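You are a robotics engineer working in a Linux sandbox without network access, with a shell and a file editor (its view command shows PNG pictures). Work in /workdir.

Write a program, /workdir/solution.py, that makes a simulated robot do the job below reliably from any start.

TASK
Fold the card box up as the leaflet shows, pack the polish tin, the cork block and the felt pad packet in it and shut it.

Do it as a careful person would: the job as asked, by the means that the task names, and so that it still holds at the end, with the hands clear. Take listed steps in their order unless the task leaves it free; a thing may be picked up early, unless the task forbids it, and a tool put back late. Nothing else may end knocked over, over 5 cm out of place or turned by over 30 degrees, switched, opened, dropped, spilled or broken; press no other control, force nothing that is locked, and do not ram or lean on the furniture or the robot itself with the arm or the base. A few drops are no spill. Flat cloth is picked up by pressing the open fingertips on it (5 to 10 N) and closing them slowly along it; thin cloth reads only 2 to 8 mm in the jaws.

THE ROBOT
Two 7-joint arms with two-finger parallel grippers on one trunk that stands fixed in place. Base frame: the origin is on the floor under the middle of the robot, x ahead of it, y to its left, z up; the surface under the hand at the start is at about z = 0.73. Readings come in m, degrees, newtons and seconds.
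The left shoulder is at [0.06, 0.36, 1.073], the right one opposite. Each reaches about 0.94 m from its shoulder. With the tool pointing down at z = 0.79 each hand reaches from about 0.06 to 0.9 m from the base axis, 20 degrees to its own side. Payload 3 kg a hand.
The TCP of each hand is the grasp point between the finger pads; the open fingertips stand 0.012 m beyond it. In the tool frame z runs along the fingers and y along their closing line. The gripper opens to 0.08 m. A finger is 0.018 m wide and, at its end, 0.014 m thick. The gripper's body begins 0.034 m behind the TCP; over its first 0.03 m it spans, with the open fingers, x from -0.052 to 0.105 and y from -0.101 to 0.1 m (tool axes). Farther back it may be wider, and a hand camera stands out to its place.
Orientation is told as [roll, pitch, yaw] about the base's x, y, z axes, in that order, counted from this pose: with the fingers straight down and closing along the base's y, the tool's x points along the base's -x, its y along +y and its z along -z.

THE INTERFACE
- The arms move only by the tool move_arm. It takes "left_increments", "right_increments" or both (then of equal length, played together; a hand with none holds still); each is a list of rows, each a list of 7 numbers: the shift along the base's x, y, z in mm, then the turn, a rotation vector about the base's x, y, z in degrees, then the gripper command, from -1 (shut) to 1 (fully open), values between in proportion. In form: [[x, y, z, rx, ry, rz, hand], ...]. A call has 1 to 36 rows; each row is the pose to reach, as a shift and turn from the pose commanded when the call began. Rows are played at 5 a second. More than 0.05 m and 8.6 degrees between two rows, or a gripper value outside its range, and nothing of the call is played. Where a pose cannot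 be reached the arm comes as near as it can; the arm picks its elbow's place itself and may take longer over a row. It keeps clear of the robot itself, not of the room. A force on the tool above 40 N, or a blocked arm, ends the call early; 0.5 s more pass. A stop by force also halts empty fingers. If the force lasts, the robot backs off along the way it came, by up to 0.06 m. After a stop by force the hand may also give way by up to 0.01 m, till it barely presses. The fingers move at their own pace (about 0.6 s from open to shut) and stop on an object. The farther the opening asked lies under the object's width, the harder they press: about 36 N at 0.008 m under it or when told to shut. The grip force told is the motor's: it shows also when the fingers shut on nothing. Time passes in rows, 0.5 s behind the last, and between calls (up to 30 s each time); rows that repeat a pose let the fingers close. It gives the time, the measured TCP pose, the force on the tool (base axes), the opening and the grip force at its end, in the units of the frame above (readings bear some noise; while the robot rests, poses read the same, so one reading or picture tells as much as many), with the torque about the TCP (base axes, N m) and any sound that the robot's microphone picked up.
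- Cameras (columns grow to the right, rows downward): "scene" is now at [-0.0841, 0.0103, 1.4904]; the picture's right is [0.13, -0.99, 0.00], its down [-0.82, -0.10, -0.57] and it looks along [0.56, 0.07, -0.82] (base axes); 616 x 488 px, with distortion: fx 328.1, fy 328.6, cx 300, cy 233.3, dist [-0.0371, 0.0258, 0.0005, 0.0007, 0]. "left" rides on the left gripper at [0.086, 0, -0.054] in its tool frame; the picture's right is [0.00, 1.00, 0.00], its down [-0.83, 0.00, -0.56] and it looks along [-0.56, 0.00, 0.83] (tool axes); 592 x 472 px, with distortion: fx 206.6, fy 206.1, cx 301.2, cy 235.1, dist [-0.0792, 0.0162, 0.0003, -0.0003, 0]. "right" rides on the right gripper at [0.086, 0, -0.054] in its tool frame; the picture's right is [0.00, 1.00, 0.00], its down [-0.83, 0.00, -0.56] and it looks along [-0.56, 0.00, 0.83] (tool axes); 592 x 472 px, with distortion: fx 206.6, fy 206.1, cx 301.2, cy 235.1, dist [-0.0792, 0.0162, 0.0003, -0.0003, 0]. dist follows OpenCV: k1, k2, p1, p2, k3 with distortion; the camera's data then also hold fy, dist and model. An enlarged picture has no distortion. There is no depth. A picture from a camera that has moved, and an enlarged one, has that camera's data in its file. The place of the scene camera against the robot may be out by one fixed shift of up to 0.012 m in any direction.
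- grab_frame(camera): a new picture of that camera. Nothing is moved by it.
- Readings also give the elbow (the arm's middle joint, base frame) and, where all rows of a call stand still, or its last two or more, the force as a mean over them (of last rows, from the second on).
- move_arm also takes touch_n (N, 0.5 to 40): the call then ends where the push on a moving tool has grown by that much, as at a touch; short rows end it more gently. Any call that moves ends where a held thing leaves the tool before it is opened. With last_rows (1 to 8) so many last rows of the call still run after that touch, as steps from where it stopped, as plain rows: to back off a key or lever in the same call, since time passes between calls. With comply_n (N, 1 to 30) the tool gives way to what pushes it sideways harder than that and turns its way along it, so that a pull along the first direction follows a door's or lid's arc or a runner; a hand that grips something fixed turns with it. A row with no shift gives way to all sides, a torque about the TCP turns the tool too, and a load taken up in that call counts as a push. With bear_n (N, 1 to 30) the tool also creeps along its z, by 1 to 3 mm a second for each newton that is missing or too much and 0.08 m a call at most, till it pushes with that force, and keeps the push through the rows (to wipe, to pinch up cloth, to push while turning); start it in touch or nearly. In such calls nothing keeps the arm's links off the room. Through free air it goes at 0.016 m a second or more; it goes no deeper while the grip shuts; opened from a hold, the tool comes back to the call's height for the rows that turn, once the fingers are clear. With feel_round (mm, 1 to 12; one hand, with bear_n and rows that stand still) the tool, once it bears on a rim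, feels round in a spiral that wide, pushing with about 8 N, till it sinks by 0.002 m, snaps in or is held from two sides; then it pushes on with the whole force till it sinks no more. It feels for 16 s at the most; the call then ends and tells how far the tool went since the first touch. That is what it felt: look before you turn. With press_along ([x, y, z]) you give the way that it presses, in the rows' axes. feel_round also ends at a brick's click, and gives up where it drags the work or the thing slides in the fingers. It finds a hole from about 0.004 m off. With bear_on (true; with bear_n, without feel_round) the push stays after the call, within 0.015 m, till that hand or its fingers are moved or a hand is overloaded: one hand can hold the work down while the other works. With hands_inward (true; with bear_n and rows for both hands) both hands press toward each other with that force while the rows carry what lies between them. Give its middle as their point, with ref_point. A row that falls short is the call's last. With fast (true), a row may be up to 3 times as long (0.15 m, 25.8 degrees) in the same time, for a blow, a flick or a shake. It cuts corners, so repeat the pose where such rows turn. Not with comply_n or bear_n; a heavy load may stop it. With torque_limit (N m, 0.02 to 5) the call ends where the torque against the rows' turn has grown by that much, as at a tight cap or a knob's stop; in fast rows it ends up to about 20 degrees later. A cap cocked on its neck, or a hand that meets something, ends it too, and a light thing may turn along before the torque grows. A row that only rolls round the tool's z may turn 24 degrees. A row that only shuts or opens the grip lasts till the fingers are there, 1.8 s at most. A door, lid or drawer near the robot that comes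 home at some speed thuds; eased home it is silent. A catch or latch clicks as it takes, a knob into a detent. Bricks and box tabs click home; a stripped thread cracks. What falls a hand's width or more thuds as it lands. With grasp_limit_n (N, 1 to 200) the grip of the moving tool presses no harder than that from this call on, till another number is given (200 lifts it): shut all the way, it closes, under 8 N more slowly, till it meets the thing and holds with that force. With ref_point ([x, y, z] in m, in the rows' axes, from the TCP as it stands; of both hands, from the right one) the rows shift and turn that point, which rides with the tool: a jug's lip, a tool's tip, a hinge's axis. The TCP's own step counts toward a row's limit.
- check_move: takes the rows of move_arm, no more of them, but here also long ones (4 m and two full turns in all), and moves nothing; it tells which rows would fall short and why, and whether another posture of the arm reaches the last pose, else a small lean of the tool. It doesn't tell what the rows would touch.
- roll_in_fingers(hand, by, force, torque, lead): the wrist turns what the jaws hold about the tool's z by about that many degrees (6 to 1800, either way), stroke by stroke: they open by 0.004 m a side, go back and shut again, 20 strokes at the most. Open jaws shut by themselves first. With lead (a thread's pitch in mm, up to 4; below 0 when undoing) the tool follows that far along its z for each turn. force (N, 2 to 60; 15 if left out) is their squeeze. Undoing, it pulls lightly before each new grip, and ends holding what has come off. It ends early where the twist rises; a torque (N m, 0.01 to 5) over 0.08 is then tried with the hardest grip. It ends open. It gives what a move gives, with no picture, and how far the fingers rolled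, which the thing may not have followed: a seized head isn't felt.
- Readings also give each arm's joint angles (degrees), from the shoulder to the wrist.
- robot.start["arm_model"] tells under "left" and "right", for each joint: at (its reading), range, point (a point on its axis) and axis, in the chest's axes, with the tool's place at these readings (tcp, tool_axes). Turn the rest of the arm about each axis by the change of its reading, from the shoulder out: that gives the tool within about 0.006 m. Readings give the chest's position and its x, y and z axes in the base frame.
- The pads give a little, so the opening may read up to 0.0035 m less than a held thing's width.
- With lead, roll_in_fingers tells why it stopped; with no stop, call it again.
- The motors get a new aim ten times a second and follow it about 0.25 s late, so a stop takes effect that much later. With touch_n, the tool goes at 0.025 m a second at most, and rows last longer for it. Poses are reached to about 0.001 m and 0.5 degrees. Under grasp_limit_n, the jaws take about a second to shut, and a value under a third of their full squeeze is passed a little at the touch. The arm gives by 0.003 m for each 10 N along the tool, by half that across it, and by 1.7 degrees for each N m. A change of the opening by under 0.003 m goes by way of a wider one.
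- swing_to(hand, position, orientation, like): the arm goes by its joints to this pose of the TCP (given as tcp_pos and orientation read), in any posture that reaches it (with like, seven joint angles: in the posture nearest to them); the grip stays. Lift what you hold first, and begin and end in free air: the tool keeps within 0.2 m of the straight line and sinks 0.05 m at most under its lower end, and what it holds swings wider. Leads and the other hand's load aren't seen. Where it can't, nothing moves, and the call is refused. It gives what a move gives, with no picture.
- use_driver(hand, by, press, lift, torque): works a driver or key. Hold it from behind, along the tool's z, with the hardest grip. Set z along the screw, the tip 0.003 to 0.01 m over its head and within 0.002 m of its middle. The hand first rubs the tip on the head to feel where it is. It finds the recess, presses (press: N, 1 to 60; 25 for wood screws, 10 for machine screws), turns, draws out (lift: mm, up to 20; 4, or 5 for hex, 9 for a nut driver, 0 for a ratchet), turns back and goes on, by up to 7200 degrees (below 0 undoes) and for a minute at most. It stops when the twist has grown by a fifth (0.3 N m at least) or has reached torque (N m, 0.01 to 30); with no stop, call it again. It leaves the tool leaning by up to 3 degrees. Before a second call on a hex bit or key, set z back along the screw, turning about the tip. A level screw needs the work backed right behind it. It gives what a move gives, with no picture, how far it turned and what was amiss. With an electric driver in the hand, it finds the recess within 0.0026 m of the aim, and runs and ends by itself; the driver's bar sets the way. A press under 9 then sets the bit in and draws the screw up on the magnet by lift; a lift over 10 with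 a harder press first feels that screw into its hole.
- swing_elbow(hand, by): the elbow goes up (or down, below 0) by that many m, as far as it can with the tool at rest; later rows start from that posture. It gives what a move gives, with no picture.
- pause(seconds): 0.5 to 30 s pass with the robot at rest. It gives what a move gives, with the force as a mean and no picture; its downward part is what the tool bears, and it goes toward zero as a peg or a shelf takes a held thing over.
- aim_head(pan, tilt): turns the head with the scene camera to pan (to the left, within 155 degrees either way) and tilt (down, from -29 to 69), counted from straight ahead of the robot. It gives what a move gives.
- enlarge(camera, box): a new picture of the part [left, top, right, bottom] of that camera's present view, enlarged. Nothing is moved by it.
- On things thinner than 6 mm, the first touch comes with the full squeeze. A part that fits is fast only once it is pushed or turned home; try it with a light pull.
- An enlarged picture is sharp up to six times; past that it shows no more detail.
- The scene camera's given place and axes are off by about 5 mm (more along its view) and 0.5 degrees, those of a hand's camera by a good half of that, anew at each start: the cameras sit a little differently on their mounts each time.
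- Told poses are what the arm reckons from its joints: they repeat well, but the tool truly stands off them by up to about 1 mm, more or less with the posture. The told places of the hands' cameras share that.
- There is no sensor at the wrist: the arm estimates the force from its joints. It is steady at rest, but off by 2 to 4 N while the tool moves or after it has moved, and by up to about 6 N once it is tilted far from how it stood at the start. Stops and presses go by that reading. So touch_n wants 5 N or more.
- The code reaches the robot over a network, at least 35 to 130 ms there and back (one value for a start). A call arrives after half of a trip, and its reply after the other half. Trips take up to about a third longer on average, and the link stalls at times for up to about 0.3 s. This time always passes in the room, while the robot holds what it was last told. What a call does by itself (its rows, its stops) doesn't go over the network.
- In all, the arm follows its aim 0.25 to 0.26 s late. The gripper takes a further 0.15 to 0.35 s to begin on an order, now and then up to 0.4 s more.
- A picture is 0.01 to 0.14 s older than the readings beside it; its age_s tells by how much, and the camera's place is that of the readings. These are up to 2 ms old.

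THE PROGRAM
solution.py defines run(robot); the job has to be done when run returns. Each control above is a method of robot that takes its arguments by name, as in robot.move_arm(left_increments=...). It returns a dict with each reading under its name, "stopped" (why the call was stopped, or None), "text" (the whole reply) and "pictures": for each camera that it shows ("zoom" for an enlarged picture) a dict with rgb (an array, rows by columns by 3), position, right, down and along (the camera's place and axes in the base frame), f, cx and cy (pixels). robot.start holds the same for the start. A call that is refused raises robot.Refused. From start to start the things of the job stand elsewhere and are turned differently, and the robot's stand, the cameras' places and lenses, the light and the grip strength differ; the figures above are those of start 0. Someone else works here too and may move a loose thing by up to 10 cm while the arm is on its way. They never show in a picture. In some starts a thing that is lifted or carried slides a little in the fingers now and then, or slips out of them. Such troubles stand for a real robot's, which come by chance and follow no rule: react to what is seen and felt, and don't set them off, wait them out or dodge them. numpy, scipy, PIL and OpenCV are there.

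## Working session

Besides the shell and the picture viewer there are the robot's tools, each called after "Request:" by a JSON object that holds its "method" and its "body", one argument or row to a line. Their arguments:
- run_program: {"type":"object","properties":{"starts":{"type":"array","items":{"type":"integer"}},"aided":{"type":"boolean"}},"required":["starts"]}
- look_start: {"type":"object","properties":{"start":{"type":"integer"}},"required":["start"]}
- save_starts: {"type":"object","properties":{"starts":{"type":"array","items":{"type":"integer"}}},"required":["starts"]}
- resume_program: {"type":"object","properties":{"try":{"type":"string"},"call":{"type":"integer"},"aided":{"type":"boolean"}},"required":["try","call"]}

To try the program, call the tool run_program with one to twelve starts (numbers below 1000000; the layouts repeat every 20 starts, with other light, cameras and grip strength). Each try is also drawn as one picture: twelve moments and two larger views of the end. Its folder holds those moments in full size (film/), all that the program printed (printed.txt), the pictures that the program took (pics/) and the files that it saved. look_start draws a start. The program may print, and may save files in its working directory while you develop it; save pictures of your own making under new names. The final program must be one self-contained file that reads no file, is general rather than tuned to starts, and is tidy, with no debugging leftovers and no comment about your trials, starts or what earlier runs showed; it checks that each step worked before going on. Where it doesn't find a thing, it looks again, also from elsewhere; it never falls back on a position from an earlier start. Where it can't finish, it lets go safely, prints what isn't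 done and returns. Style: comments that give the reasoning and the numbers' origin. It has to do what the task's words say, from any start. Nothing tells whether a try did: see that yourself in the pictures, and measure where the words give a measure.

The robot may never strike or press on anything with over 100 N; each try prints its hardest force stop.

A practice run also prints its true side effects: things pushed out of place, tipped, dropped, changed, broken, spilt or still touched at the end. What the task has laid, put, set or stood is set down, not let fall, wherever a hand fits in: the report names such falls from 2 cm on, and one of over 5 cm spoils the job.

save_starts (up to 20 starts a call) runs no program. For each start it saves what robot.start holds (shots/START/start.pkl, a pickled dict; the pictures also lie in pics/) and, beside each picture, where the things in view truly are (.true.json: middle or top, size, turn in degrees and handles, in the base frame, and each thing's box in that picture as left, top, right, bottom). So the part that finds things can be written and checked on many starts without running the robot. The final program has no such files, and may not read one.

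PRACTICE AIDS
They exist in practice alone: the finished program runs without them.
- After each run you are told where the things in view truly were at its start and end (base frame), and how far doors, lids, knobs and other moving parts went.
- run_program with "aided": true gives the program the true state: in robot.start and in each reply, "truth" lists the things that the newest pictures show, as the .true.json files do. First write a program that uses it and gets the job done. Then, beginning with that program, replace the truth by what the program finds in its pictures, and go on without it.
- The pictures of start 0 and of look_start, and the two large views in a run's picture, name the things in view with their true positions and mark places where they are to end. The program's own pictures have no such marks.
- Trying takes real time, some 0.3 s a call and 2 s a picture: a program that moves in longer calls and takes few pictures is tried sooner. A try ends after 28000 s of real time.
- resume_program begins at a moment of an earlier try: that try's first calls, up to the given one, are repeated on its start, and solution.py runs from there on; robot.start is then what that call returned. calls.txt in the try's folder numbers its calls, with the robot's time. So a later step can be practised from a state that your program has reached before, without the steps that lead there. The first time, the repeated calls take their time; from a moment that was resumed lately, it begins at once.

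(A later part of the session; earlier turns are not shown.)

```bash
cd /workdir && ls && wc -l dev/*.py
```

```text
__pycache__
dev
pics
runs
shots
solution.py
start0
tmp
   50 dev/bk.py
   25 dev/dry.py
   23 dev/e1.py
   28 dev/e2.py
   33 dev/e3.py
    3 dev/e4.py
   11 dev/e5.py
   19 dev/e6.py
   38 dev/fw.py
   34 dev/kin.py
  113 dev/lib.py
   13 dev/mont.py
   87 dev/st.py
  477 total
```

```bash
cd /workdir && cat dev/lib.py dev/st.py
```

```text
import numpy as np, cv2, pickle, time
from scipy.spatial.transform import Rotation as Rot, Slerp
R0=np.diag([-1.,1,-1])
def rpy(r,p,y): return Rot.from_euler('xyz',[r,p,y],degrees=True).as_matrix()@R0
def rv(v): return Rot.from_rotvec(np.asarray(v,float),degrees=True).as_matrix()
def unit(v): v=np.asarray(v,float); return v/np.linalg.norm(v)
np.set_printoptions(precision=1,suppress=True,linewidth=200)
from scipy.spatial import cKDTree
def _box(x0,x1,y0,y1,z0,z1,d=6):
    g=np.stack(np.meshgrid(*[np.linspace(a,b,max(2,int((b-a)/d)+1)) for a,b in((x0,x1),(y0,y1),(z0,z1))],indexing='ij'),-1)
    m=np.ones(g.shape[:3],bool); m[1:-1,1:-1,1:-1]=False
    return g[m]
_palm=_box(-31,31,-102,102,-112,-36,8); _palm[:,0]*=np.interp(_palm[:,2],[-112,-60,-36],[1,.9,.7])
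_cam=_box(-16,16,-16,16,-16,16)@rv([0,34,0])+[88,0,-68]
_wr=np.array([[47*np.cos(a),47*np.sin(a),z] for a in np.linspace(0,6.28,30) for z in range(-300,-110,10)])
_BODY=np.vstack([_palm,_cam,_box(30,80,-6,6,-105,-75),_box(-52,-30,-16,16,-86,-44),_wr])
_up=_box(-10.5,10.5,0,26,-36,-6,5); _up[:,1]*=np.interp(_up[:,2],[-36,-24,-6],[1,1,14/26])
_FING=np.vstack([_box(-9,9,0,14,-6,12.3,5),_up])
def hand_pts(p,R,g):
    f=_FING+[0,(g+1)*20,0]
    return np.vstack([f,f*[1,-1,1],_BODY])@R.T+p
class Bot:
    def __init__(s,robot):
        s.r=robot; s.last=robot.start; s.cmd={}; s.g={}; s.n=0
        for h in ('left','right'):
            s.sync(h); s.g[h]=np.clip(s.last[h+'_grip_width']/0.04-1,-1,1)
    def meas(s,h): return np.array(s.last[h+'_tcp_pos'])*1000, rpy(*s.last[h+'_orientation'])
    def sync(s,h): s.cmd[h]=s.meas(h)
    def F(s,h): return np.array(s.last[h+'_ft_force'])
    def go(s,left=None,right=None,step=30,turn=7,**kw):
        """lists of (p,R,opening mm or None)"""
        W={h:w for h,w in (('left',left),('right',right)) if w}
        n=max(len(w) for w in W.values()); rows={h:[] for h in W}
        cur={h:(s.cmd[h][0],s.cmd[h][1],s.g[h]) for h in W}
        for i in range(n):
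            k=1; nx={}
            for h,w in W.items():
                t=w[min(i,len(w)-1)]
                g=cur[h][2] if len(t)<3 or t[2] is None else t[2]/40-1
                nx[h]=(np.asarray(t[0],float),t[1],g)
                a=np.degrees(Rot.from_matrix(t[1]@cur[h][1].T).magnitude())
                k=max(k,int(np.ceil(np.linalg.norm(nx[h][0]-cur[h][0])/step-1e-6)),int(np.ceil(a/turn-1e-6)))
            for h in W:
                d=Rot.from_matrix(nx[h][1]@cur[h][1].T).as_rotvec(degrees=True)
                for j in range(1,k+1):
                    f=j/k
                    rows[h].append((cur[h][0]+(nx[h][0]-cur[h][0])*f,rv(d*f)@cur[h][1],nx[h][2]))
            cur=nx
        N=len(next(iter(rows.values())))
        dm=999; zm=999
        for i in list(range(0,N,2))+[N-1]:
            P=[hand_pts(*(rows[h][i] if h in W else (*s.meas(h),s.g[h]))) for h in ('left','right')]
            dm=min(dm,cKDTree(P[0]).query(P[1],distance_upper_bound=30)[0].min()); zm=min(zm,min(q[2*len(_FING):,2].min() for q in P)-730)
        if dm<12 or zm<6: print('CLEAR hands %.0f table %.0f (call %d)'%(dm,zm,s.n+1))
        if dm<4 and not getattr(s,'dry',0): raise RuntimeError('hands collide')
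        for a in range(0,N,36):
            args={}
            for h in W:
                p0,Q0=s.cmd[h]
                args[h+'_increments']=[[*map(float,p-p0),*map(float,Rot.from_matrix(Q@Q0.T).as_rotvec(degrees=True)),float(g)] for p,Q,g in rows[h][a:a+36]]
            s.last=s.r.move_arm(**args,**kw); s.n+=1
            for h in W:
                p,Q,g=rows[h][a:a+36][-1]; s.cmd[h]=(p,Q); s.g[h]=g
            if s.last['stopped'] or 'bear_n' in kw or 'comply_n' in kw:
                for h in W: s.sync(h)
            if s.last['stopped']:
                if 'touch_n' not in kw: print('STOP',s.last['stopped'][:130])
                return False
            ex=[l for l in s.last['text'].split('\n') if 'out of reach' in l]
            if ex: print(ex,s.last['left_joint angles'],s.last['right_joint angles']); raise RuntimeError('short')
        return True
    def st(s,tag=''):
        a=angles(s.last.get('truth')).split(); p=getattr(s,'_pa',[]); s._pa=a
        print('#%d'%s.n,tag,'L%d,%d,%d'%tuple(s.F('left').round()),'R%d,%d,%d'%tuple(s.F('right').round()),*[x for x in a if x not in p],s.snd())
    def snd(s): return ' '.join(l for l in s.last['text'].split('\n') if 'sound' in l or 'click' in l or 'heard' in l)
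    def zoom(s,name,P,half,cam='scene'):
        if not hasattr(s,'sc'):
            s.sc=s.r.start['pictures'].get('scene')
            if s.sc is None: s.sc=s.r.grab_frame(camera='scene')['pictures']['scene']; s.n+=1
        c=s.sc
        d=np.asarray(P)/1000-c['position']; z=d@c['along']
        x=d@c['right']/z*c['f']+c['cx']; y=d@c['down']/z*c['f']+c['cy']; w=half/1000/z*c['f']
        H,Wd=c['rgb'].shape[:2]
        r=s.r.enlarge(camera=cam,box=[int(max(0,x-w)),int(max(0,y-w*.79)),int(min(Wd,x+w)),int(min(H,y+w*.79))]); s.n+=1
        p=r['pictures']['zoom']; cv2.imwrite(name+'.png',p['rgb'][...,::-1]); pickle.dump(p,open(name+'.pkl','wb'))
        s.truth=r.get('truth')
        return r
    def grab(s,name,cam):
        r=s.r.grab_frame(camera=cam); s.n+=1
        p=r['pictures'][cam]; cv2.imwrite(name+'.png',p['rgb'][...,::-1])
        s.truth=r.get('truth')
        return r
SHORT={'right side':'Rs','left side':'Ls','right front ear':'Rfe','left front ear':'Lfe','right back ear':'Rbe','left back ear':'Lbe','front wall':'fw','wall top':'wt','inner wall':'iw','back wall':'bw','lid':'lid','right lid wing':'Rw','left lid wing':'Lw','lid flap':'fl'}
def angles(tr):
    if not tr: return 'no truth'
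    T={t['name']:t for t in tr}; o=''
    if 'card box' in T: b=T['card box']; o+='box %d,%d,%d y%d t%d '%(*[round(1000*x) for x in b['centre']],b['yaw'],b['tilt'])
    return o+' '.join('%s=%.0f'%(v,T['card box '+k]['now']) for k,v in SHORT.items() if 'card box '+k in T and abs(T['card box '+k]['now'])>0.5)
class Frame:
    def __init__(s,c,yaw):
        s.c=np.array([c[0],c[1],730.]); s.R=rv([0,0,yaw]); s.yaw=yaw
    def p(s,u,v,z): return s.c+s.R@np.array([u,v,z],float)
    def inv(s,P): return s.R.T@(np.asarray(P)-s.c)
def true_frame(tr):
    T={t['name']:t for t in tr}; b=T['card box']; c=np.array(b['centre'])*1000; yaw=b['yaw']
    for k in ('card box lid flap','card box lid','card box inner wall'):
        if k in T:
            d=np.array(T[k]['pivot'])*1000-c
            if np.hypot(*d[:2])>130:
                if k.endswith('wall'): d=-d
                y=np.degrees(np.arctan2(-d[0],d[1])); yaw=yaw+np.clip((y-yaw+180)%360-180,-.5,.5); break
    return Frame(c,yaw)
def tip(R,P,x=0,y=0,z=12.3): return P-R@np.array([x,y,z])
def lean(f,yaw,lu,lv):
    """hand turned by yaw, its top leaning by lu toward +u and lv toward +v"""
    return f.R@rv([0,lu,0])@rv([-lv,0,0])@rpy(0,0,yaw)
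CORN=np.array([[x,y,12.3] for x in(-9,9) for y in(-14,14)])
def low(R,P,d=None):
    """TCP place that puts the shut tips' lowest part at P; along d the foremost of the low corners counts"""
    c=CORN@R.T; lo=c[c[:,2]<c[:,2].min()+1.5]; m=lo.mean(0); m[2]=c[:,2].min()
    if d is not None: m=m+d*((lo@d).max()-m@d)
    return P-m
def G(b,h,W,**k): return b.go(**{h:W},**k)
def hold(b,f,h,R,u,v,N=27,top=70,pre=np.zeros(3)):
    F0=b.F(h); p=low(R,f.p(u,v,3-N/2.6))
    G(b,h,[(low(R,f.p(u,v,top)),R,0),(low(R,f.p(u,v,9)),R,0)])
    for i in range(3):
        G(b,h,[(p,R,0)],step=3); e=pre+[0,0,N]-b.F(h)
        if np.abs(e).max()<2.5: break
        p=p-e/[3.3,3.3,2.6]
    b.st('hold')
def unhold(b,h,up=80):
    p,R=b.cmd[h]; G(b,h,[(p+[0,0,15],R,0),(p+[0,0,up],R,0)])
def place(b):
    b.go(right=[([330,-420,1100],R0,0)],left=[([480,400,1100],R0,0)])
    for i in range(3):
        f=true_frame(b.last['truth']); d=np.array([520,0,730])-f.c
        if np.linalg.norm(d)<8: break
        p=f.p(0,60,0)
        b.go(left=[(p+[0,0,60],R0,0),(p+[0,0,22],R0,0)])
        b.go(left=[(p+[0,0,12],R0,0),(p+d+[0,0,12],R0,0),(p+d+[0,0,30],R0,0)],step=6); b.st('drag')
    b.go(left=[([480,400,1100],R0,0)],right=[([250,-300,1150],R0,0)])
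    b.grab('a00','scene'); print([t['name'][9:] for t in b.truth]); b.last['truth']=b.truth
def now(b,n): return {t['name']:t.get('now') for t in b.last['truth']}.get('card box '+n,0)
def wait(b,t): b.last=b.r.pause(seconds=t); b.n+=1
class Crease:
    def __init__(s,b,h,R,o,d,al,L):
        s.b,s.h,s.R,s.o,s.d,s.al,s.L=b,h,R,o,d,al,L
    def at(s,x,z,v): return (low(s.R,s.o-s.d*x+s.al*v+[0,0,z],s.d),s.R,0)
    def x(s): return (s.at(0,0,0)[0]-s.b.meas(s.h)[0])@s.d
    def edge(s,a,dr,dz,v):
        a=np.radians(a); return s.at(s.L*np.cos(a)+1.5*np.sin(a)-dr,s.L*np.sin(a)-dz,v)
    def face(s,a,r,v,off=0):
        a=np.radians(a); return s.at(r*np.cos(a)+(1.5-off)*np.sin(a),1.5+r*np.sin(a)-(1.5-off)*np.cos(a),v)
    def lift(s,v,N=10,path=None):
        b,h,L=s.b,s.h,s.L; Z=.5
        G(b,h,[s.at(L+8,60,v),s.at(L+8,8,v)]); G(b,h,[s.at(L+8,Z,v),s.at(L+4,Z,v)],step=3); x=L-5
        for i in range(4):
            G(b,h,[s.at(x,Z,v)],step=3); F=-b.F(h)@s.d
            if F>N-1.5: break
            x-=min(4,(N-F)/2)
        e=s.x()-L; b.st('edge %.1f F %.1f pen %.1f z %.1f'%(e,F,s.x()-x,b.meas(h)[0][2]-s.at(0,0,0)[0][2])); pen=s.x()-x; s.o=s.o-s.d*(e+.2*F); pen+=.2*F
        G(b,h,[s.edge(a,pen+k,0,v) for a,k in((8,1),(16,2),(23,3),(30,3))],step=15); b.st('lift'); G(b,h,[b.cmd[h]]*5)
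        G(b,h,[s.at(L+8,L*.45,v),s.at(L+8,6,v),s.at(L+8,Z,v)]); b.st('rel')
        G(b,h,[s.at(L+2,Z,v),s.at(L-3,Z,v),s.at(L-pen,Z,v),s.at(L-pen,Z,v)]+(path(pen) if path else [s.edge(a,pen*k,dz,v) for a,k,dz in((10,1,2),(18,1,4),(26,1,5),(34,.9,6),(43,.7,6),(52,.6,6))]),step=12); b.st('top')
    def over(s,v,r,peak,N=None,back=True):
        b,h,L=s.b,s.h,s.L
        G(b,h,[s.at(L+3,3,v)]+[s.edge(a,3,9+max(0,a-40)/20,v) for a in(18,30,40,50,60,70,80)]+[s.face(a,r,v,2) for a in list(range(90,peak,10))+[peak]],step=10); b.st('peak')
        if N:
            for i in range(4):
                F=b.F(h)[2]
                if F>N-2: break
                G(b,h,[(b.cmd[h][0]+[0,0,-min(8,(N-F)/1.2)]+s.d*1.5,s.R,0)],step=3); b.st('  more')
        wait(b,4); b.st('held')
        G(b,h,[s.face(a,r,v,-3) for a in(140,120,100,80)]+[s.at(25,r,v),s.at(25,90,v)],step=15); b.st('rel')
def side(b,s):
    f=true_frame(b.last['truth']); print(f.c,f.yaw)
    H,Pn='left','right'
    RH=lean(f,0,0,16); c=Crease(b,Pn,lean(f,90,0,-22),f.p(s*86.5,0,0),f.R@[-s,0,0],f.R@[0,1,0],48.5)
    b.go(**{H:[(low(RH,f.p(-s*15,72,90)),RH,0)],Pn:[c.at(56,100,-100)]})
    hold(b,f,H,RH,-s*15,72,top=60,pre=c.d*4)
    G(b,Pn,[c.at(56,90,0)]); c.lift(-16)
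    G(b,Pn,[c.at(56,25,-16),c.at(56,5,-62)])
    c.over(-62,38,155,N=25)
    G(b,Pn,[c.at(25,100,-110)]); unhold(b,H); b.st('done')
def corner(R,P,n):
    """TCP so that the shut tips' foremost corner along n lies at P (height: lowest corner)"""
    c=CORN@R.T; k=c@n; w=np.exp((k-k.max())/1.5); m=w@c/w.sum(); m=m+n*(k.max()-m@n); m[2]=c[:,2].min()
    return P-m
def ear(b,f,Pn,s,e,RP,peak=150):
    def at(a,r=40,z=25,off=0):
        a=np.radians(a); t=np.array([-s*np.sin(a),e*np.cos(a),0]); n=np.array([-s*np.cos(a),-e*np.sin(a),0])
        return (corner(RP,f.p(*(np.array([s*86.5,e*88.3,z])+r*t-(1.5+off)*n)),f.R@n),RP,0)
    G(b,Pn,[at(-65,z=80),at(-65)])
    G(b,Pn,[at(a) for a in list(range(-50,peak,10))+[peak]]); b.st('ear peak'); wait(b,4)
    G(b,Pn,[at(a,off=2) for a in range(peak,55,-20)]+[at(55,off=2),at(55,z=80)]); b.st('  rel')
def front_ears(b):
    f=true_frame(b.last['truth']); print(f.c,f.yaw)
    hold(b,f,'left',lean(f,0,0,14),0,75,N=20)
    for s in (1,-1): ear(b,f,'right',s,-1,lean(f,90,0,-18))
```

```bash
cd /workdir && cat dev/fw.py dev/e6.py dev/bk.py dev/kin.py dev/mk.sh dev/mont.py
```

```text
def front(b):
    f=true_frame(b.last['truth']); print(f.c,f.yaw)
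    H,h='left','right'; RH=lean(f,0,0,16); d=f.R@[0,1,0]
    c=Crease(b,h,lean(f,0,0,0),f.p(0,-91.6,0),d,f.R@[1,0,0],101)
    G(b,h,[c.at(120,100,0)])
    hold(b,f,H,RH,45,60,top=60,pre=d*3)
    def cp(a,r,lam,U=0):
        R=lean(f,0,0,-lam); a=np.radians(a); P=c.o+c.al*U-d*r*np.cos(a)+[0,0,r*np.sin(a)]
        k=CORN@R.T; k=k[np.argsort(k@d)[2:]].mean(0); return (P-k,R,0)
    c.lift(0,N=9,path=lambda pen:[c.edge(8,pen+1,3,0),cp(16,90,7),cp(26,87,14),cp(38,83,22,-10),cp(50,80,30,-20),cp(65,78,30,-28),cp(80,78,30,-28),cp(92,78,30,-28)])
    wait(b,3); b.st('held')
    G(b,h,[cp(70,80,30,-28),cp(45,85,30,-28),cp(30,115,30,-28)],step=20); b.st('rel')
    if now(b,'front wall')>15: roll(b,f,H,h)
def roll(b,f,H,h,U=-28):
    def pose(w,z,lam,g):
        """inner finger's pad edge at (w,z)"""
        R=lean(f,0,0,-lam); l=np.radians(lam); e=np.array([0,np.cos(l),np.sin(l)]); a=np.array([0,np.sin(l),-np.cos(l)])
        return (f.p(*(np.array([U,-91.6+w,z])-e*g/2-a*12.3)),R,g)
    def C(be,r):
        be=np.radians(be); return np.array([0,49.6])+6.8*np.array([np.sin(be/2),np.cos(be/2)])+r*np.array([np.sin(be),np.cos(be)])+1.5*np.array([-np.cos(be),np.sin(be)])
    g=42
    G(b,h,[pose(-105,55,30,g)]*3); b.st('in')
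    G(b,h,[pose(-60,60,30,g),pose(-35,72,30,g),pose(-12,78,30,g)],step=12); b.st('90')
    G(b,h,[pose(5,78,30,g),pose(20,74,30,g),pose(31,66,30,g)],step=6); b.st('b70')
    G(b,h,[pose(35,56,30,g)],step=6); b.st('b90')
    G(b,h,[pose(38,44,20,g)],step=6); b.st('b110')
    G(b,h,[pose(40,34,10,g)],step=6); b.st('b125')
    unhold(b,H); G(b,H,[(b.cmd[H][0]+[0,120,50],b.cmd[H][1],0)]); b.st('unheld')
    G(b,h,[pose(40.5,27,0,g)],step=6); b.st('b130')
    p,R,_=pose(40.5,27,0,g)
    for gg,dz in ((32,3),(22,7),(14,9),(0,9)):
        G(b,h,[(p+[0,0,-dz]-f.R@[0,(g-max(gg,10))/2,0],R,gg)]*5); b.st('g%d %.1f'%(gg,b.last[h+'_grip_width']*1000))
    wait(b,3); b.st('held')
    p=b.cmd[h][0]; G(b,h,[(p,R,40)]*4+[(p+[0,-100,150],R,40)]); b.st('open')
    b.zoom('z1',f.p(0,-40,20),150)
def run(robot):
    b=Bot(robot); b.sync('left'); b.g={'left':-1,'right':-1}
    unhold(b,'left'); front(b)
def run(robot):
    b=Bot(robot); b.g={'left':-1,'right':42/40-1}; f=true_frame(b.last['truth']); h='right'; U=-28; g=42
    def pose(w,z,lam,g):
        R=lean(f,0,0,-lam); l=np.radians(lam); e=np.array([0,np.cos(l),np.sin(l)]); a=np.array([0,np.sin(l),-np.cos(l)])
        return (f.p(*(np.array([U,-91.6+w,z])-e*g/2-a*12.3)),R,g)
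    def rep(t): b.st('%s w=%.1f gf=%.0f'%(t,b.last[h+'_grip_width']*1000,b.last[h+'_grasp_force']))
    G(b,h,[pose(40.5,25,0,g),pose(40.5,6,0,g)],step=6); rep('down')
    LAM=-18
    q=pose(30,5,-8,30); G(b,h,[q]*4); rep('g30')
    q=pose(20,4.5,LAM,26); G(b,h,[q]*4); rep('g26')
    q=pose(12,4.5,LAM,18)
    for i in range(5):
        G(b,h,[(q[0],q[1],0)]*3); rep('shut')
        if i==0: print(b.last['text'])
    q=pose(8.3,6,0,9.8); G(b,h,[(q[0],q[1],0)]*3); rep('upright')
    p,R=b.cmd[h]; G(b,h,[(p,R,24)]*6); rep('open')
    G(b,h,[(p+[0,0,60],R,24)]); f=true_frame(b.last['truth'])
    G(b,h,[(low(R,f.p(0,-88,60)),R,0)]*4+[(low(R,f.p(0,-88,54)),R,0)]); G(b,h,[(low(R,f.p(0,-88,43)),R,0)],step=3); rep('press'); wait(b,3)
    G(b,h,[(low(R,f.p(0,-88,70)),R,0),(p+[0,-100,150],R,0)]); rep('up')
def back_ears(b):
    f=true_frame(b.last['truth']); print(f.c,f.yaw)
    R=lean(f,0,0,-12); h='right'
    G(b,h,[(low(R,f.p(0,-99,80)),R,0),(low(R,f.p(0,-99,54)),R,0)]); G(b,h,[(low(R,f.p(0,-99,40)),R,0)],step=3); b.st('hold')
    RP=lean(f,-90,0,18); G(b,'left',[(f.p(80,170,130),RP,0)])
    for s in (1,-1): ear(b,f,'left',s,1,RP)
    G(b,'left',[(f.p(0,200,150),RP,0)])
    unhold(b,h); G(b,h,[(f.p(-100,-330,250),R0,0)])
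def tray(f,a,dz=0,g=0):
    Q=f.R@rv([-a,0,0])@f.R.T; o=f.p(0,91.6,1.5)
    return (o+Q@(f.p(0,-88.2,34)-o)+[0,0,dz],Q@lean(f,0,0,0),g)
def elbow(b,h):
    q=b.last[h+'_joint angles']; t=b.last['clock']
    b.last=b.r.swing_elbow(hand=h,by=0.2); b.n+=1; print('  elbow',np.round(q),np.round(b.last[h+'_joint angles']),'%.1fs'%(b.last['clock']-t),b.last['stopped'],b.meas(h)[0]-b.cmd[h][0])
def lid_frame(b):
    T={t['name']:t for t in b.last['truth']}; l=T['card box lid']; y=np.degrees(np.arctan2(l['axis'][1],l['axis'][0]))
    return Frame(np.array(l['pivot'])*1000-rv([0,0,y])@[0,139.6,0],y)
def lay(b):
    f=lid_frame(b); h='left'; a0=now(b,'back wall')+now(b,'lid'); print(a0)
    p,R,_=tray(f,a0)
    G(b,h,[(f.p(0,250,260),lean(f,0,0,30),60)]); elbow(b,h)
    G(b,h,[(p-R[:,2]*70,R,60),(p,R,60)]); G(b,h,[(p,R,0)]*6); b.st('grip %.1f'%(b.last[h+'_grip_width']*1000))
    G(b,h,[tray(f,a,0) for a in np.linspace(a0,0,10)]); b.st('down')
    p,R,_=tray(f,0); G(b,h,[(p,R,40)]*6); G(b,h,[(p+[0,0,80],R,40),(p+[0,0,250],R,40),(f.p(0,330,300),R,40)]); b.st('rel'); elbow(b,h)
def rear(b):
    f=true_frame(b.last['truth']); h='left'; b.f=f
    p,R,_=tray(f,0)
    G(b,h,[(p+[0,0,90],R,40),(p,R,40)]); G(b,h,[(p,R,0)]*6); b.st('grip %.1f'%(b.last[h+'_grip_width']*1000))
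    for A in ((5,10,15,20),(25,30,35,40),(45,50,55,60)):
        G(b,h,[tray(f,a,-1) for a in A]); elbow(b,h); b.st(A[-1])
    G(b,h,[tray(f,a,-1) for a in (65,70,75,80,85,90,93)]); b.st('90'); wait(b,4); print(b.last['left_joint angles'])
    G(b,h,[tray(f,a,0) for a in range(85,49,-5)]); b.st('50')
    p,R,_=tray(f,50); G(b,h,[(p,R,50)]*6); G(b,h,[(p-R[:,2]*60,R,50)]); b.st('rel')
    G(b,h,[(f.p(0,300,200),lean(f,-90,0,20),0)]); elbow(b,h)
def wings(b,f,pw=150,pf=160):
    H,h='right','left'; RH=lean(f,90,0,-10)
    G(b,H,[(f.p(0,-100,300),RH,0)]); G(b,h,[(f.p(130,330,150),lean(f,-90,0,22),0)]); G(b,H,[(f.p(0,170,270),RH,0)])
    for s in (1,-1):
        f=lid_frame(b); c=Crease(b,h,lean(f,-90,0,22),f.p(s*82,255,0),f.R@[-s,0,0],f.R@[0,1,0],40)
        G(b,h,[c.at(50,90,20)])
        hold(b,f,H,RH,0,172,top=20,pre=c.d*4)
        c.lift(0); G(b,h,[c.at(48,20,0),c.at(48,4,0)]); c.over(0,30,pw)
        G(b,h,[c.at(25,90,30)])
    f=lid_frame(b); c=Crease(b,h,lean(f,-90,0,0),f.p(0,312.5,0),f.R@[0,-1,0],f.R@[1,0,0],39.5)
    G(b,h,[c.at(50,90,0)]); hold(b,f,H,RH,0,160,top=20,pre=c.d*3)
    c.lift(0); G(b,h,[c.at(48,20,0),c.at(48,4,0)]); c.over(0,28,pf)
    G(b,h,[c.at(50,120,0)]); unhold(b,H,270); G(b,H,[(f.p(-100,-330,280),RH,0)]); b.st('done')
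def run(robot):
    b=Bot(robot); b.g={'left':-1,'right':-1}
    rear(b); wings(b,b.f,pw=156,pf=170); lay(b)
import pickle,numpy as np,sys
sys.path.insert(0,'/workdir/dev')
from lib import *
st=pickle.load(open('/workdir/shots/18/start.pkl','rb'))
class Arm:
    def __init__(s,h):
        m=st['arm_model'][h]; s.at=np.array(m['at']); s.P=np.array(m['point'])*1000+[0,0,1073]; s.A=np.array(m['axis']); s.tcp=np.array(m['tcp'])*1000+[0,0,1073]; s.R=np.array(m['tool_axes']).T; s.rng=np.array(m['range'])
    def fk(s,q):
        R=np.eye(3); t=np.zeros(3); Ps=[];As=[]
        for i in range(7):
            p=R@s.P[i]+t; a=R@s.A[i]; Q=rv(a*(q[i]-s.at[i])); Ps.append(p); As.append(a)
            R=Q@R; t=Q@(t-p)+p
        return R@s.tcp+t,R@s.R,np.array(Ps),np.array(As)
    def step(s,q,p,R,n=30,bias=None,k=0):
        q=q.copy()
        for i in range(n):
            t,Q,P,A=s.fk(q); e=np.r_[(p-t)/1000,Rot.from_matrix(R@Q.T).as_rotvec()]
            J=np.vstack([np.cross(A,t-P).T/1000,A.T]); Ji=J.T@np.linalg.inv(J@J.T+1e-5*np.eye(6))
            dq=Ji@e
            if bias is not None: dq+=k*(np.eye(7)-Ji@J)@bias(q)
            q=np.clip(q+np.degrees(dq)*min(1,.3/max(1e-9,abs(dq).max())),s.rng[:,0],s.rng[:,1])
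            if abs(dq).max()<1e-4: break
        t,Q,P,A=s.fk(q); return q,np.linalg.norm(t-p),P
if __name__=='__main__':
    f=Frame((523,2),2); a=Arm('left')
    def tray(f,a):
        Q=f.R@rv([-a,0,0])@f.R.T; o=f.p(0,91.6,1.5); return o+Q@(f.p(0,-88.2,34)-o),Q@lean(f,0,0,0)
    def lean(f,yaw,lu,lv): return f.R@rv([0,lu,0])@rv([-lv,0,0])@rpy(0,0,yaw)
    for name,bias,k in (('minnorm',None,0),('q3->0',lambda q:np.radians(np.array([0,0,-q[2],0,0,0,0])),.3)):
      for cx in (400,523,580):
        f=Frame((cx,2),2); q=a.at.copy(); print(name,cx)
        for an in range(0,91,5):
            q,e,P=a.step(q,*tray(f,an),bias=bias,k=k)
            if an in(0,45,65,90): print(an,q.round(),round(e),'elbow',P[3].round(),'wrist',P[4].round())
#!/bin/bash
cd /workdir; cat dev/lib.py "$@" > solution.py; python3 -m py_compile solution.py
import sys,cv2,glob,numpy as np,os
# usage: mont.py rundir|last cols scale names...
d=sys.argv[1]
if d=='last': d=sorted(glob.glob('/workdir/runs/*'))[-1]
elif not os.path.isdir(d): d=glob.glob('/workdir/runs/'+d+'_*')[0]
cols=int(sys.argv[2]); sc=float(sys.argv[3]); fs=[]
for n in sys.argv[4:]: fs+=sorted(glob.glob(d+'/'+n+'.png'))
ims=[]
for f in fs:
    im=cv2.resize(cv2.imread(f),(int(616*sc),int(488*sc)),interpolation=cv2.INTER_AREA)
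    cv2.putText(im,os.path.basename(f)[:-4],(4,14),0,0.5,(0,255,255),1); ims.append(im)
while len(ims)%cols: ims.append(ims[0]*0)
cv2.imwrite('/workdir/tmp/m.png',np.vstack([np.hstack(ims[i:i+cols]) for i in range(0,len(ims),cols)]))
```

```bash
cd /workdir && ls runs runs/024_start18 runs/024_start18/film start0/pics shots/18 shots/18/* tmp | head -150; cat tmp/top.py tmp/rect.py; cat dev/dry.py
```

```text
shots/18/start.pkl

runs:
002_start1
003_start8
004_start8
005_start8
006_start8
007_start8
008_start8
009_start8
010_start18
011_start18
012_start18
013_start18
014_start18
015_start18
016_start18
017_start18
018_start18
019_start18
020_start18
021_start18
022_start18
023_start18
024_start18

runs/024_start18:
calls.txt
film
film.png
printed.txt
solution.py

runs/024_start18/film:
00_190s.png
01_200s.png
02_211s.png
03_223s.png
04_235s.png
05_251s.png
06_251s.png
07_265s.png
08_280s.png
09_296s.png
10_312s.png
11_312s.png

shots/18:
pics
start.pkl

shots/18/pics:
000_left.json
000_left.png
000_left.true.json
000_right.json
000_right.png
000_right.true.json
000_scene.json
000_scene.png
000_scene.true.json

start0/pics:
000_left.json
000_left.png
000_right.json
000_right.png
000_scene.json
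000_scene.png

tmp:
bl.png
geo.py
lf.png
m.png
m0.png
m12.png
m18.png
m6.png
rect.png
rect.py
rect_raw.png
top.py
import pickle,numpy as np,cv2,json
ims=[]
for i in range(20):
    d=pickle.load(open(f'shots/{i}/start.pkl','rb'))
    xx,yy=np.meshgrid(np.arange(1.15,0.1,-0.003),np.arange(0.72,-0.62,-0.003),indexing='ij')
    P=np.stack([xx,yy,xx*0+0.73],-1); out=np.zeros(P.shape,np.uint8); best=np.full(xx.shape,9.)
    for c in ('scene','left','right'):
        p=d['pictures'][c]; q=P-p['position']; z=q@p['along']; a=q@p['right']/z; b=q@p['down']/z
        r2=a*a+b*b; k=1+p['dist'][0]*r2+p['dist'][1]*r2*r2
        x=(a*k*p['f']+p['cx']).astype('f4'); y=(b*k*p['fy']+p['cy']).astype('f4')
        H,W=p['rgb'].shape[:2]
        m=(z>0)&(x>0)&(x<W-1)&(y>0)&(y<(H-1 if c=='scene' else 290))
        sc=np.full(xx.shape,5.) if c=='scene' else r2
        m&=sc<best; out[m]=cv2.remap(p['rgb'],x,y,cv2.INTER_LINEAR)[m]; best[m]=sc[m]
    cv2.putText(out,str(i),(5,20),0,0.7,(255,255,0),2); ims.append(out[...,::-1])
cv2.imwrite('tmp/m.png',np.vstack([np.hstack(ims[k:k+4]) for k in range(0,20,4)]))
import pickle,numpy as np,cv2
c=np.array([0.619,0.207,0.733]); v=np.array([0.571-0.619,-0.122-0.207,0]); v/=np.linalg.norm(v); u=np.array([v[1],-v[0],0])
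S=3
vv,uu=np.meshgrid(np.arange(-210,370,1/S),np.arange(-150,150,1/S))
P=c+uu[...,None]*u/1000+vv[...,None]*v/1000
out=np.zeros(P.shape,np.uint8)
for n in ['blank','blank1','blank2']:
    p=pickle.load(open(f'runs/002_start1/{n}.pkl','rb'))
    d=P-p['position']; z=d@p['along']
    x=(d@p['right']/z*p['f']+p['cx']).astype('f4'); y=(d@p['down']/z*p['f']+p['cy']).astype('f4')
    im=cv2.remap(p['rgb'],x,y,cv2.INTER_CUBIC)
    m=(x>2)&(x<613)&(y>2)&(y<485)
    out[m]=im[m]
cv2.imwrite('tmp/rect_raw.png',out[...,::-1])
for k in range(-200,370,20):
    cv2.line(out,((k+210)*S,0),((k+210)*S,12),(255,255,255),1); cv2.putText(out,str(k),((k+210)*S-10,25),0,0.4,(255,255,255))
for k in range(-140,150,20):
    cv2.line(out,(0,(k+150)*S),(12,(k+150)*S),(255,255,255),1); cv2.putText(out,str(k),(12,(k+150)*S+4),0,0.4,(255,255,255))
cv2.imwrite('tmp/rect.png',out[...,::-1])
# kinematic dry run of solution.py: only clearance warnings mean anything
import sys,pickle,json,numpy as np
sys.path.insert(0,'/workdir'); import solution as S
from scipy.spatial.transform import Rotation as Rot
i=sys.argv[1]; st=pickle.load(open(f'/workdir/shots/{i}/start.pkl','rb'))
T={}
for c in ['scene','left','right']:
    for t in json.load(open(f'/workdir/shots/{i}/pics/000_{c}.true.json'))['things']: T[t['name']]=t
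st['truth']=list(T.values())
class R:
    start=st; cur=dict(st); rows=0
    def move_arm(s,**k):
        c=dict(s.cur)
        for h in('left','right'):
            if h+'_increments' in k:
                r=k[h+'_increments'][-1]; c[h+'_tcp_pos']=list(np.array(c[h+'_tcp_pos'])+np.array(r[:3])/1000)
                c[h+'_orientation']=list((Rot.from_rotvec(r[3:6],degrees=True)*Rot.from_euler('xyz',c[h+'_orientation'],degrees=True)).as_euler('xyz',degrees=True)); n=len(k[h+'_increments'])
        s.rows+=n+2.5; s.cur=c; return c
    def pause(s,**k): return s.cur
S.Bot.dry=1; S.Bot.zoom=lambda s,*a,**k: setattr(s,'truth',st['truth']); S.Bot.grab=S.Bot.zoom; S.Bot.st=lambda s,t='':None
S.Bot.F=lambda s,h: np.array([0,0,(733+12.3-s.cmd[h][0][2]+3)*2.6])
S.hold=lambda b,f,h,R,u,v,**k: S.G(b,h,[(S.low(R,f.p(u,v,3)),R,0)])
S.Crease.x=lambda s: s.L
S.Bot.F=lambda s,h: np.array([0,0,30.])
r=R(); S.run(r); print('time',r.rows/5)
```

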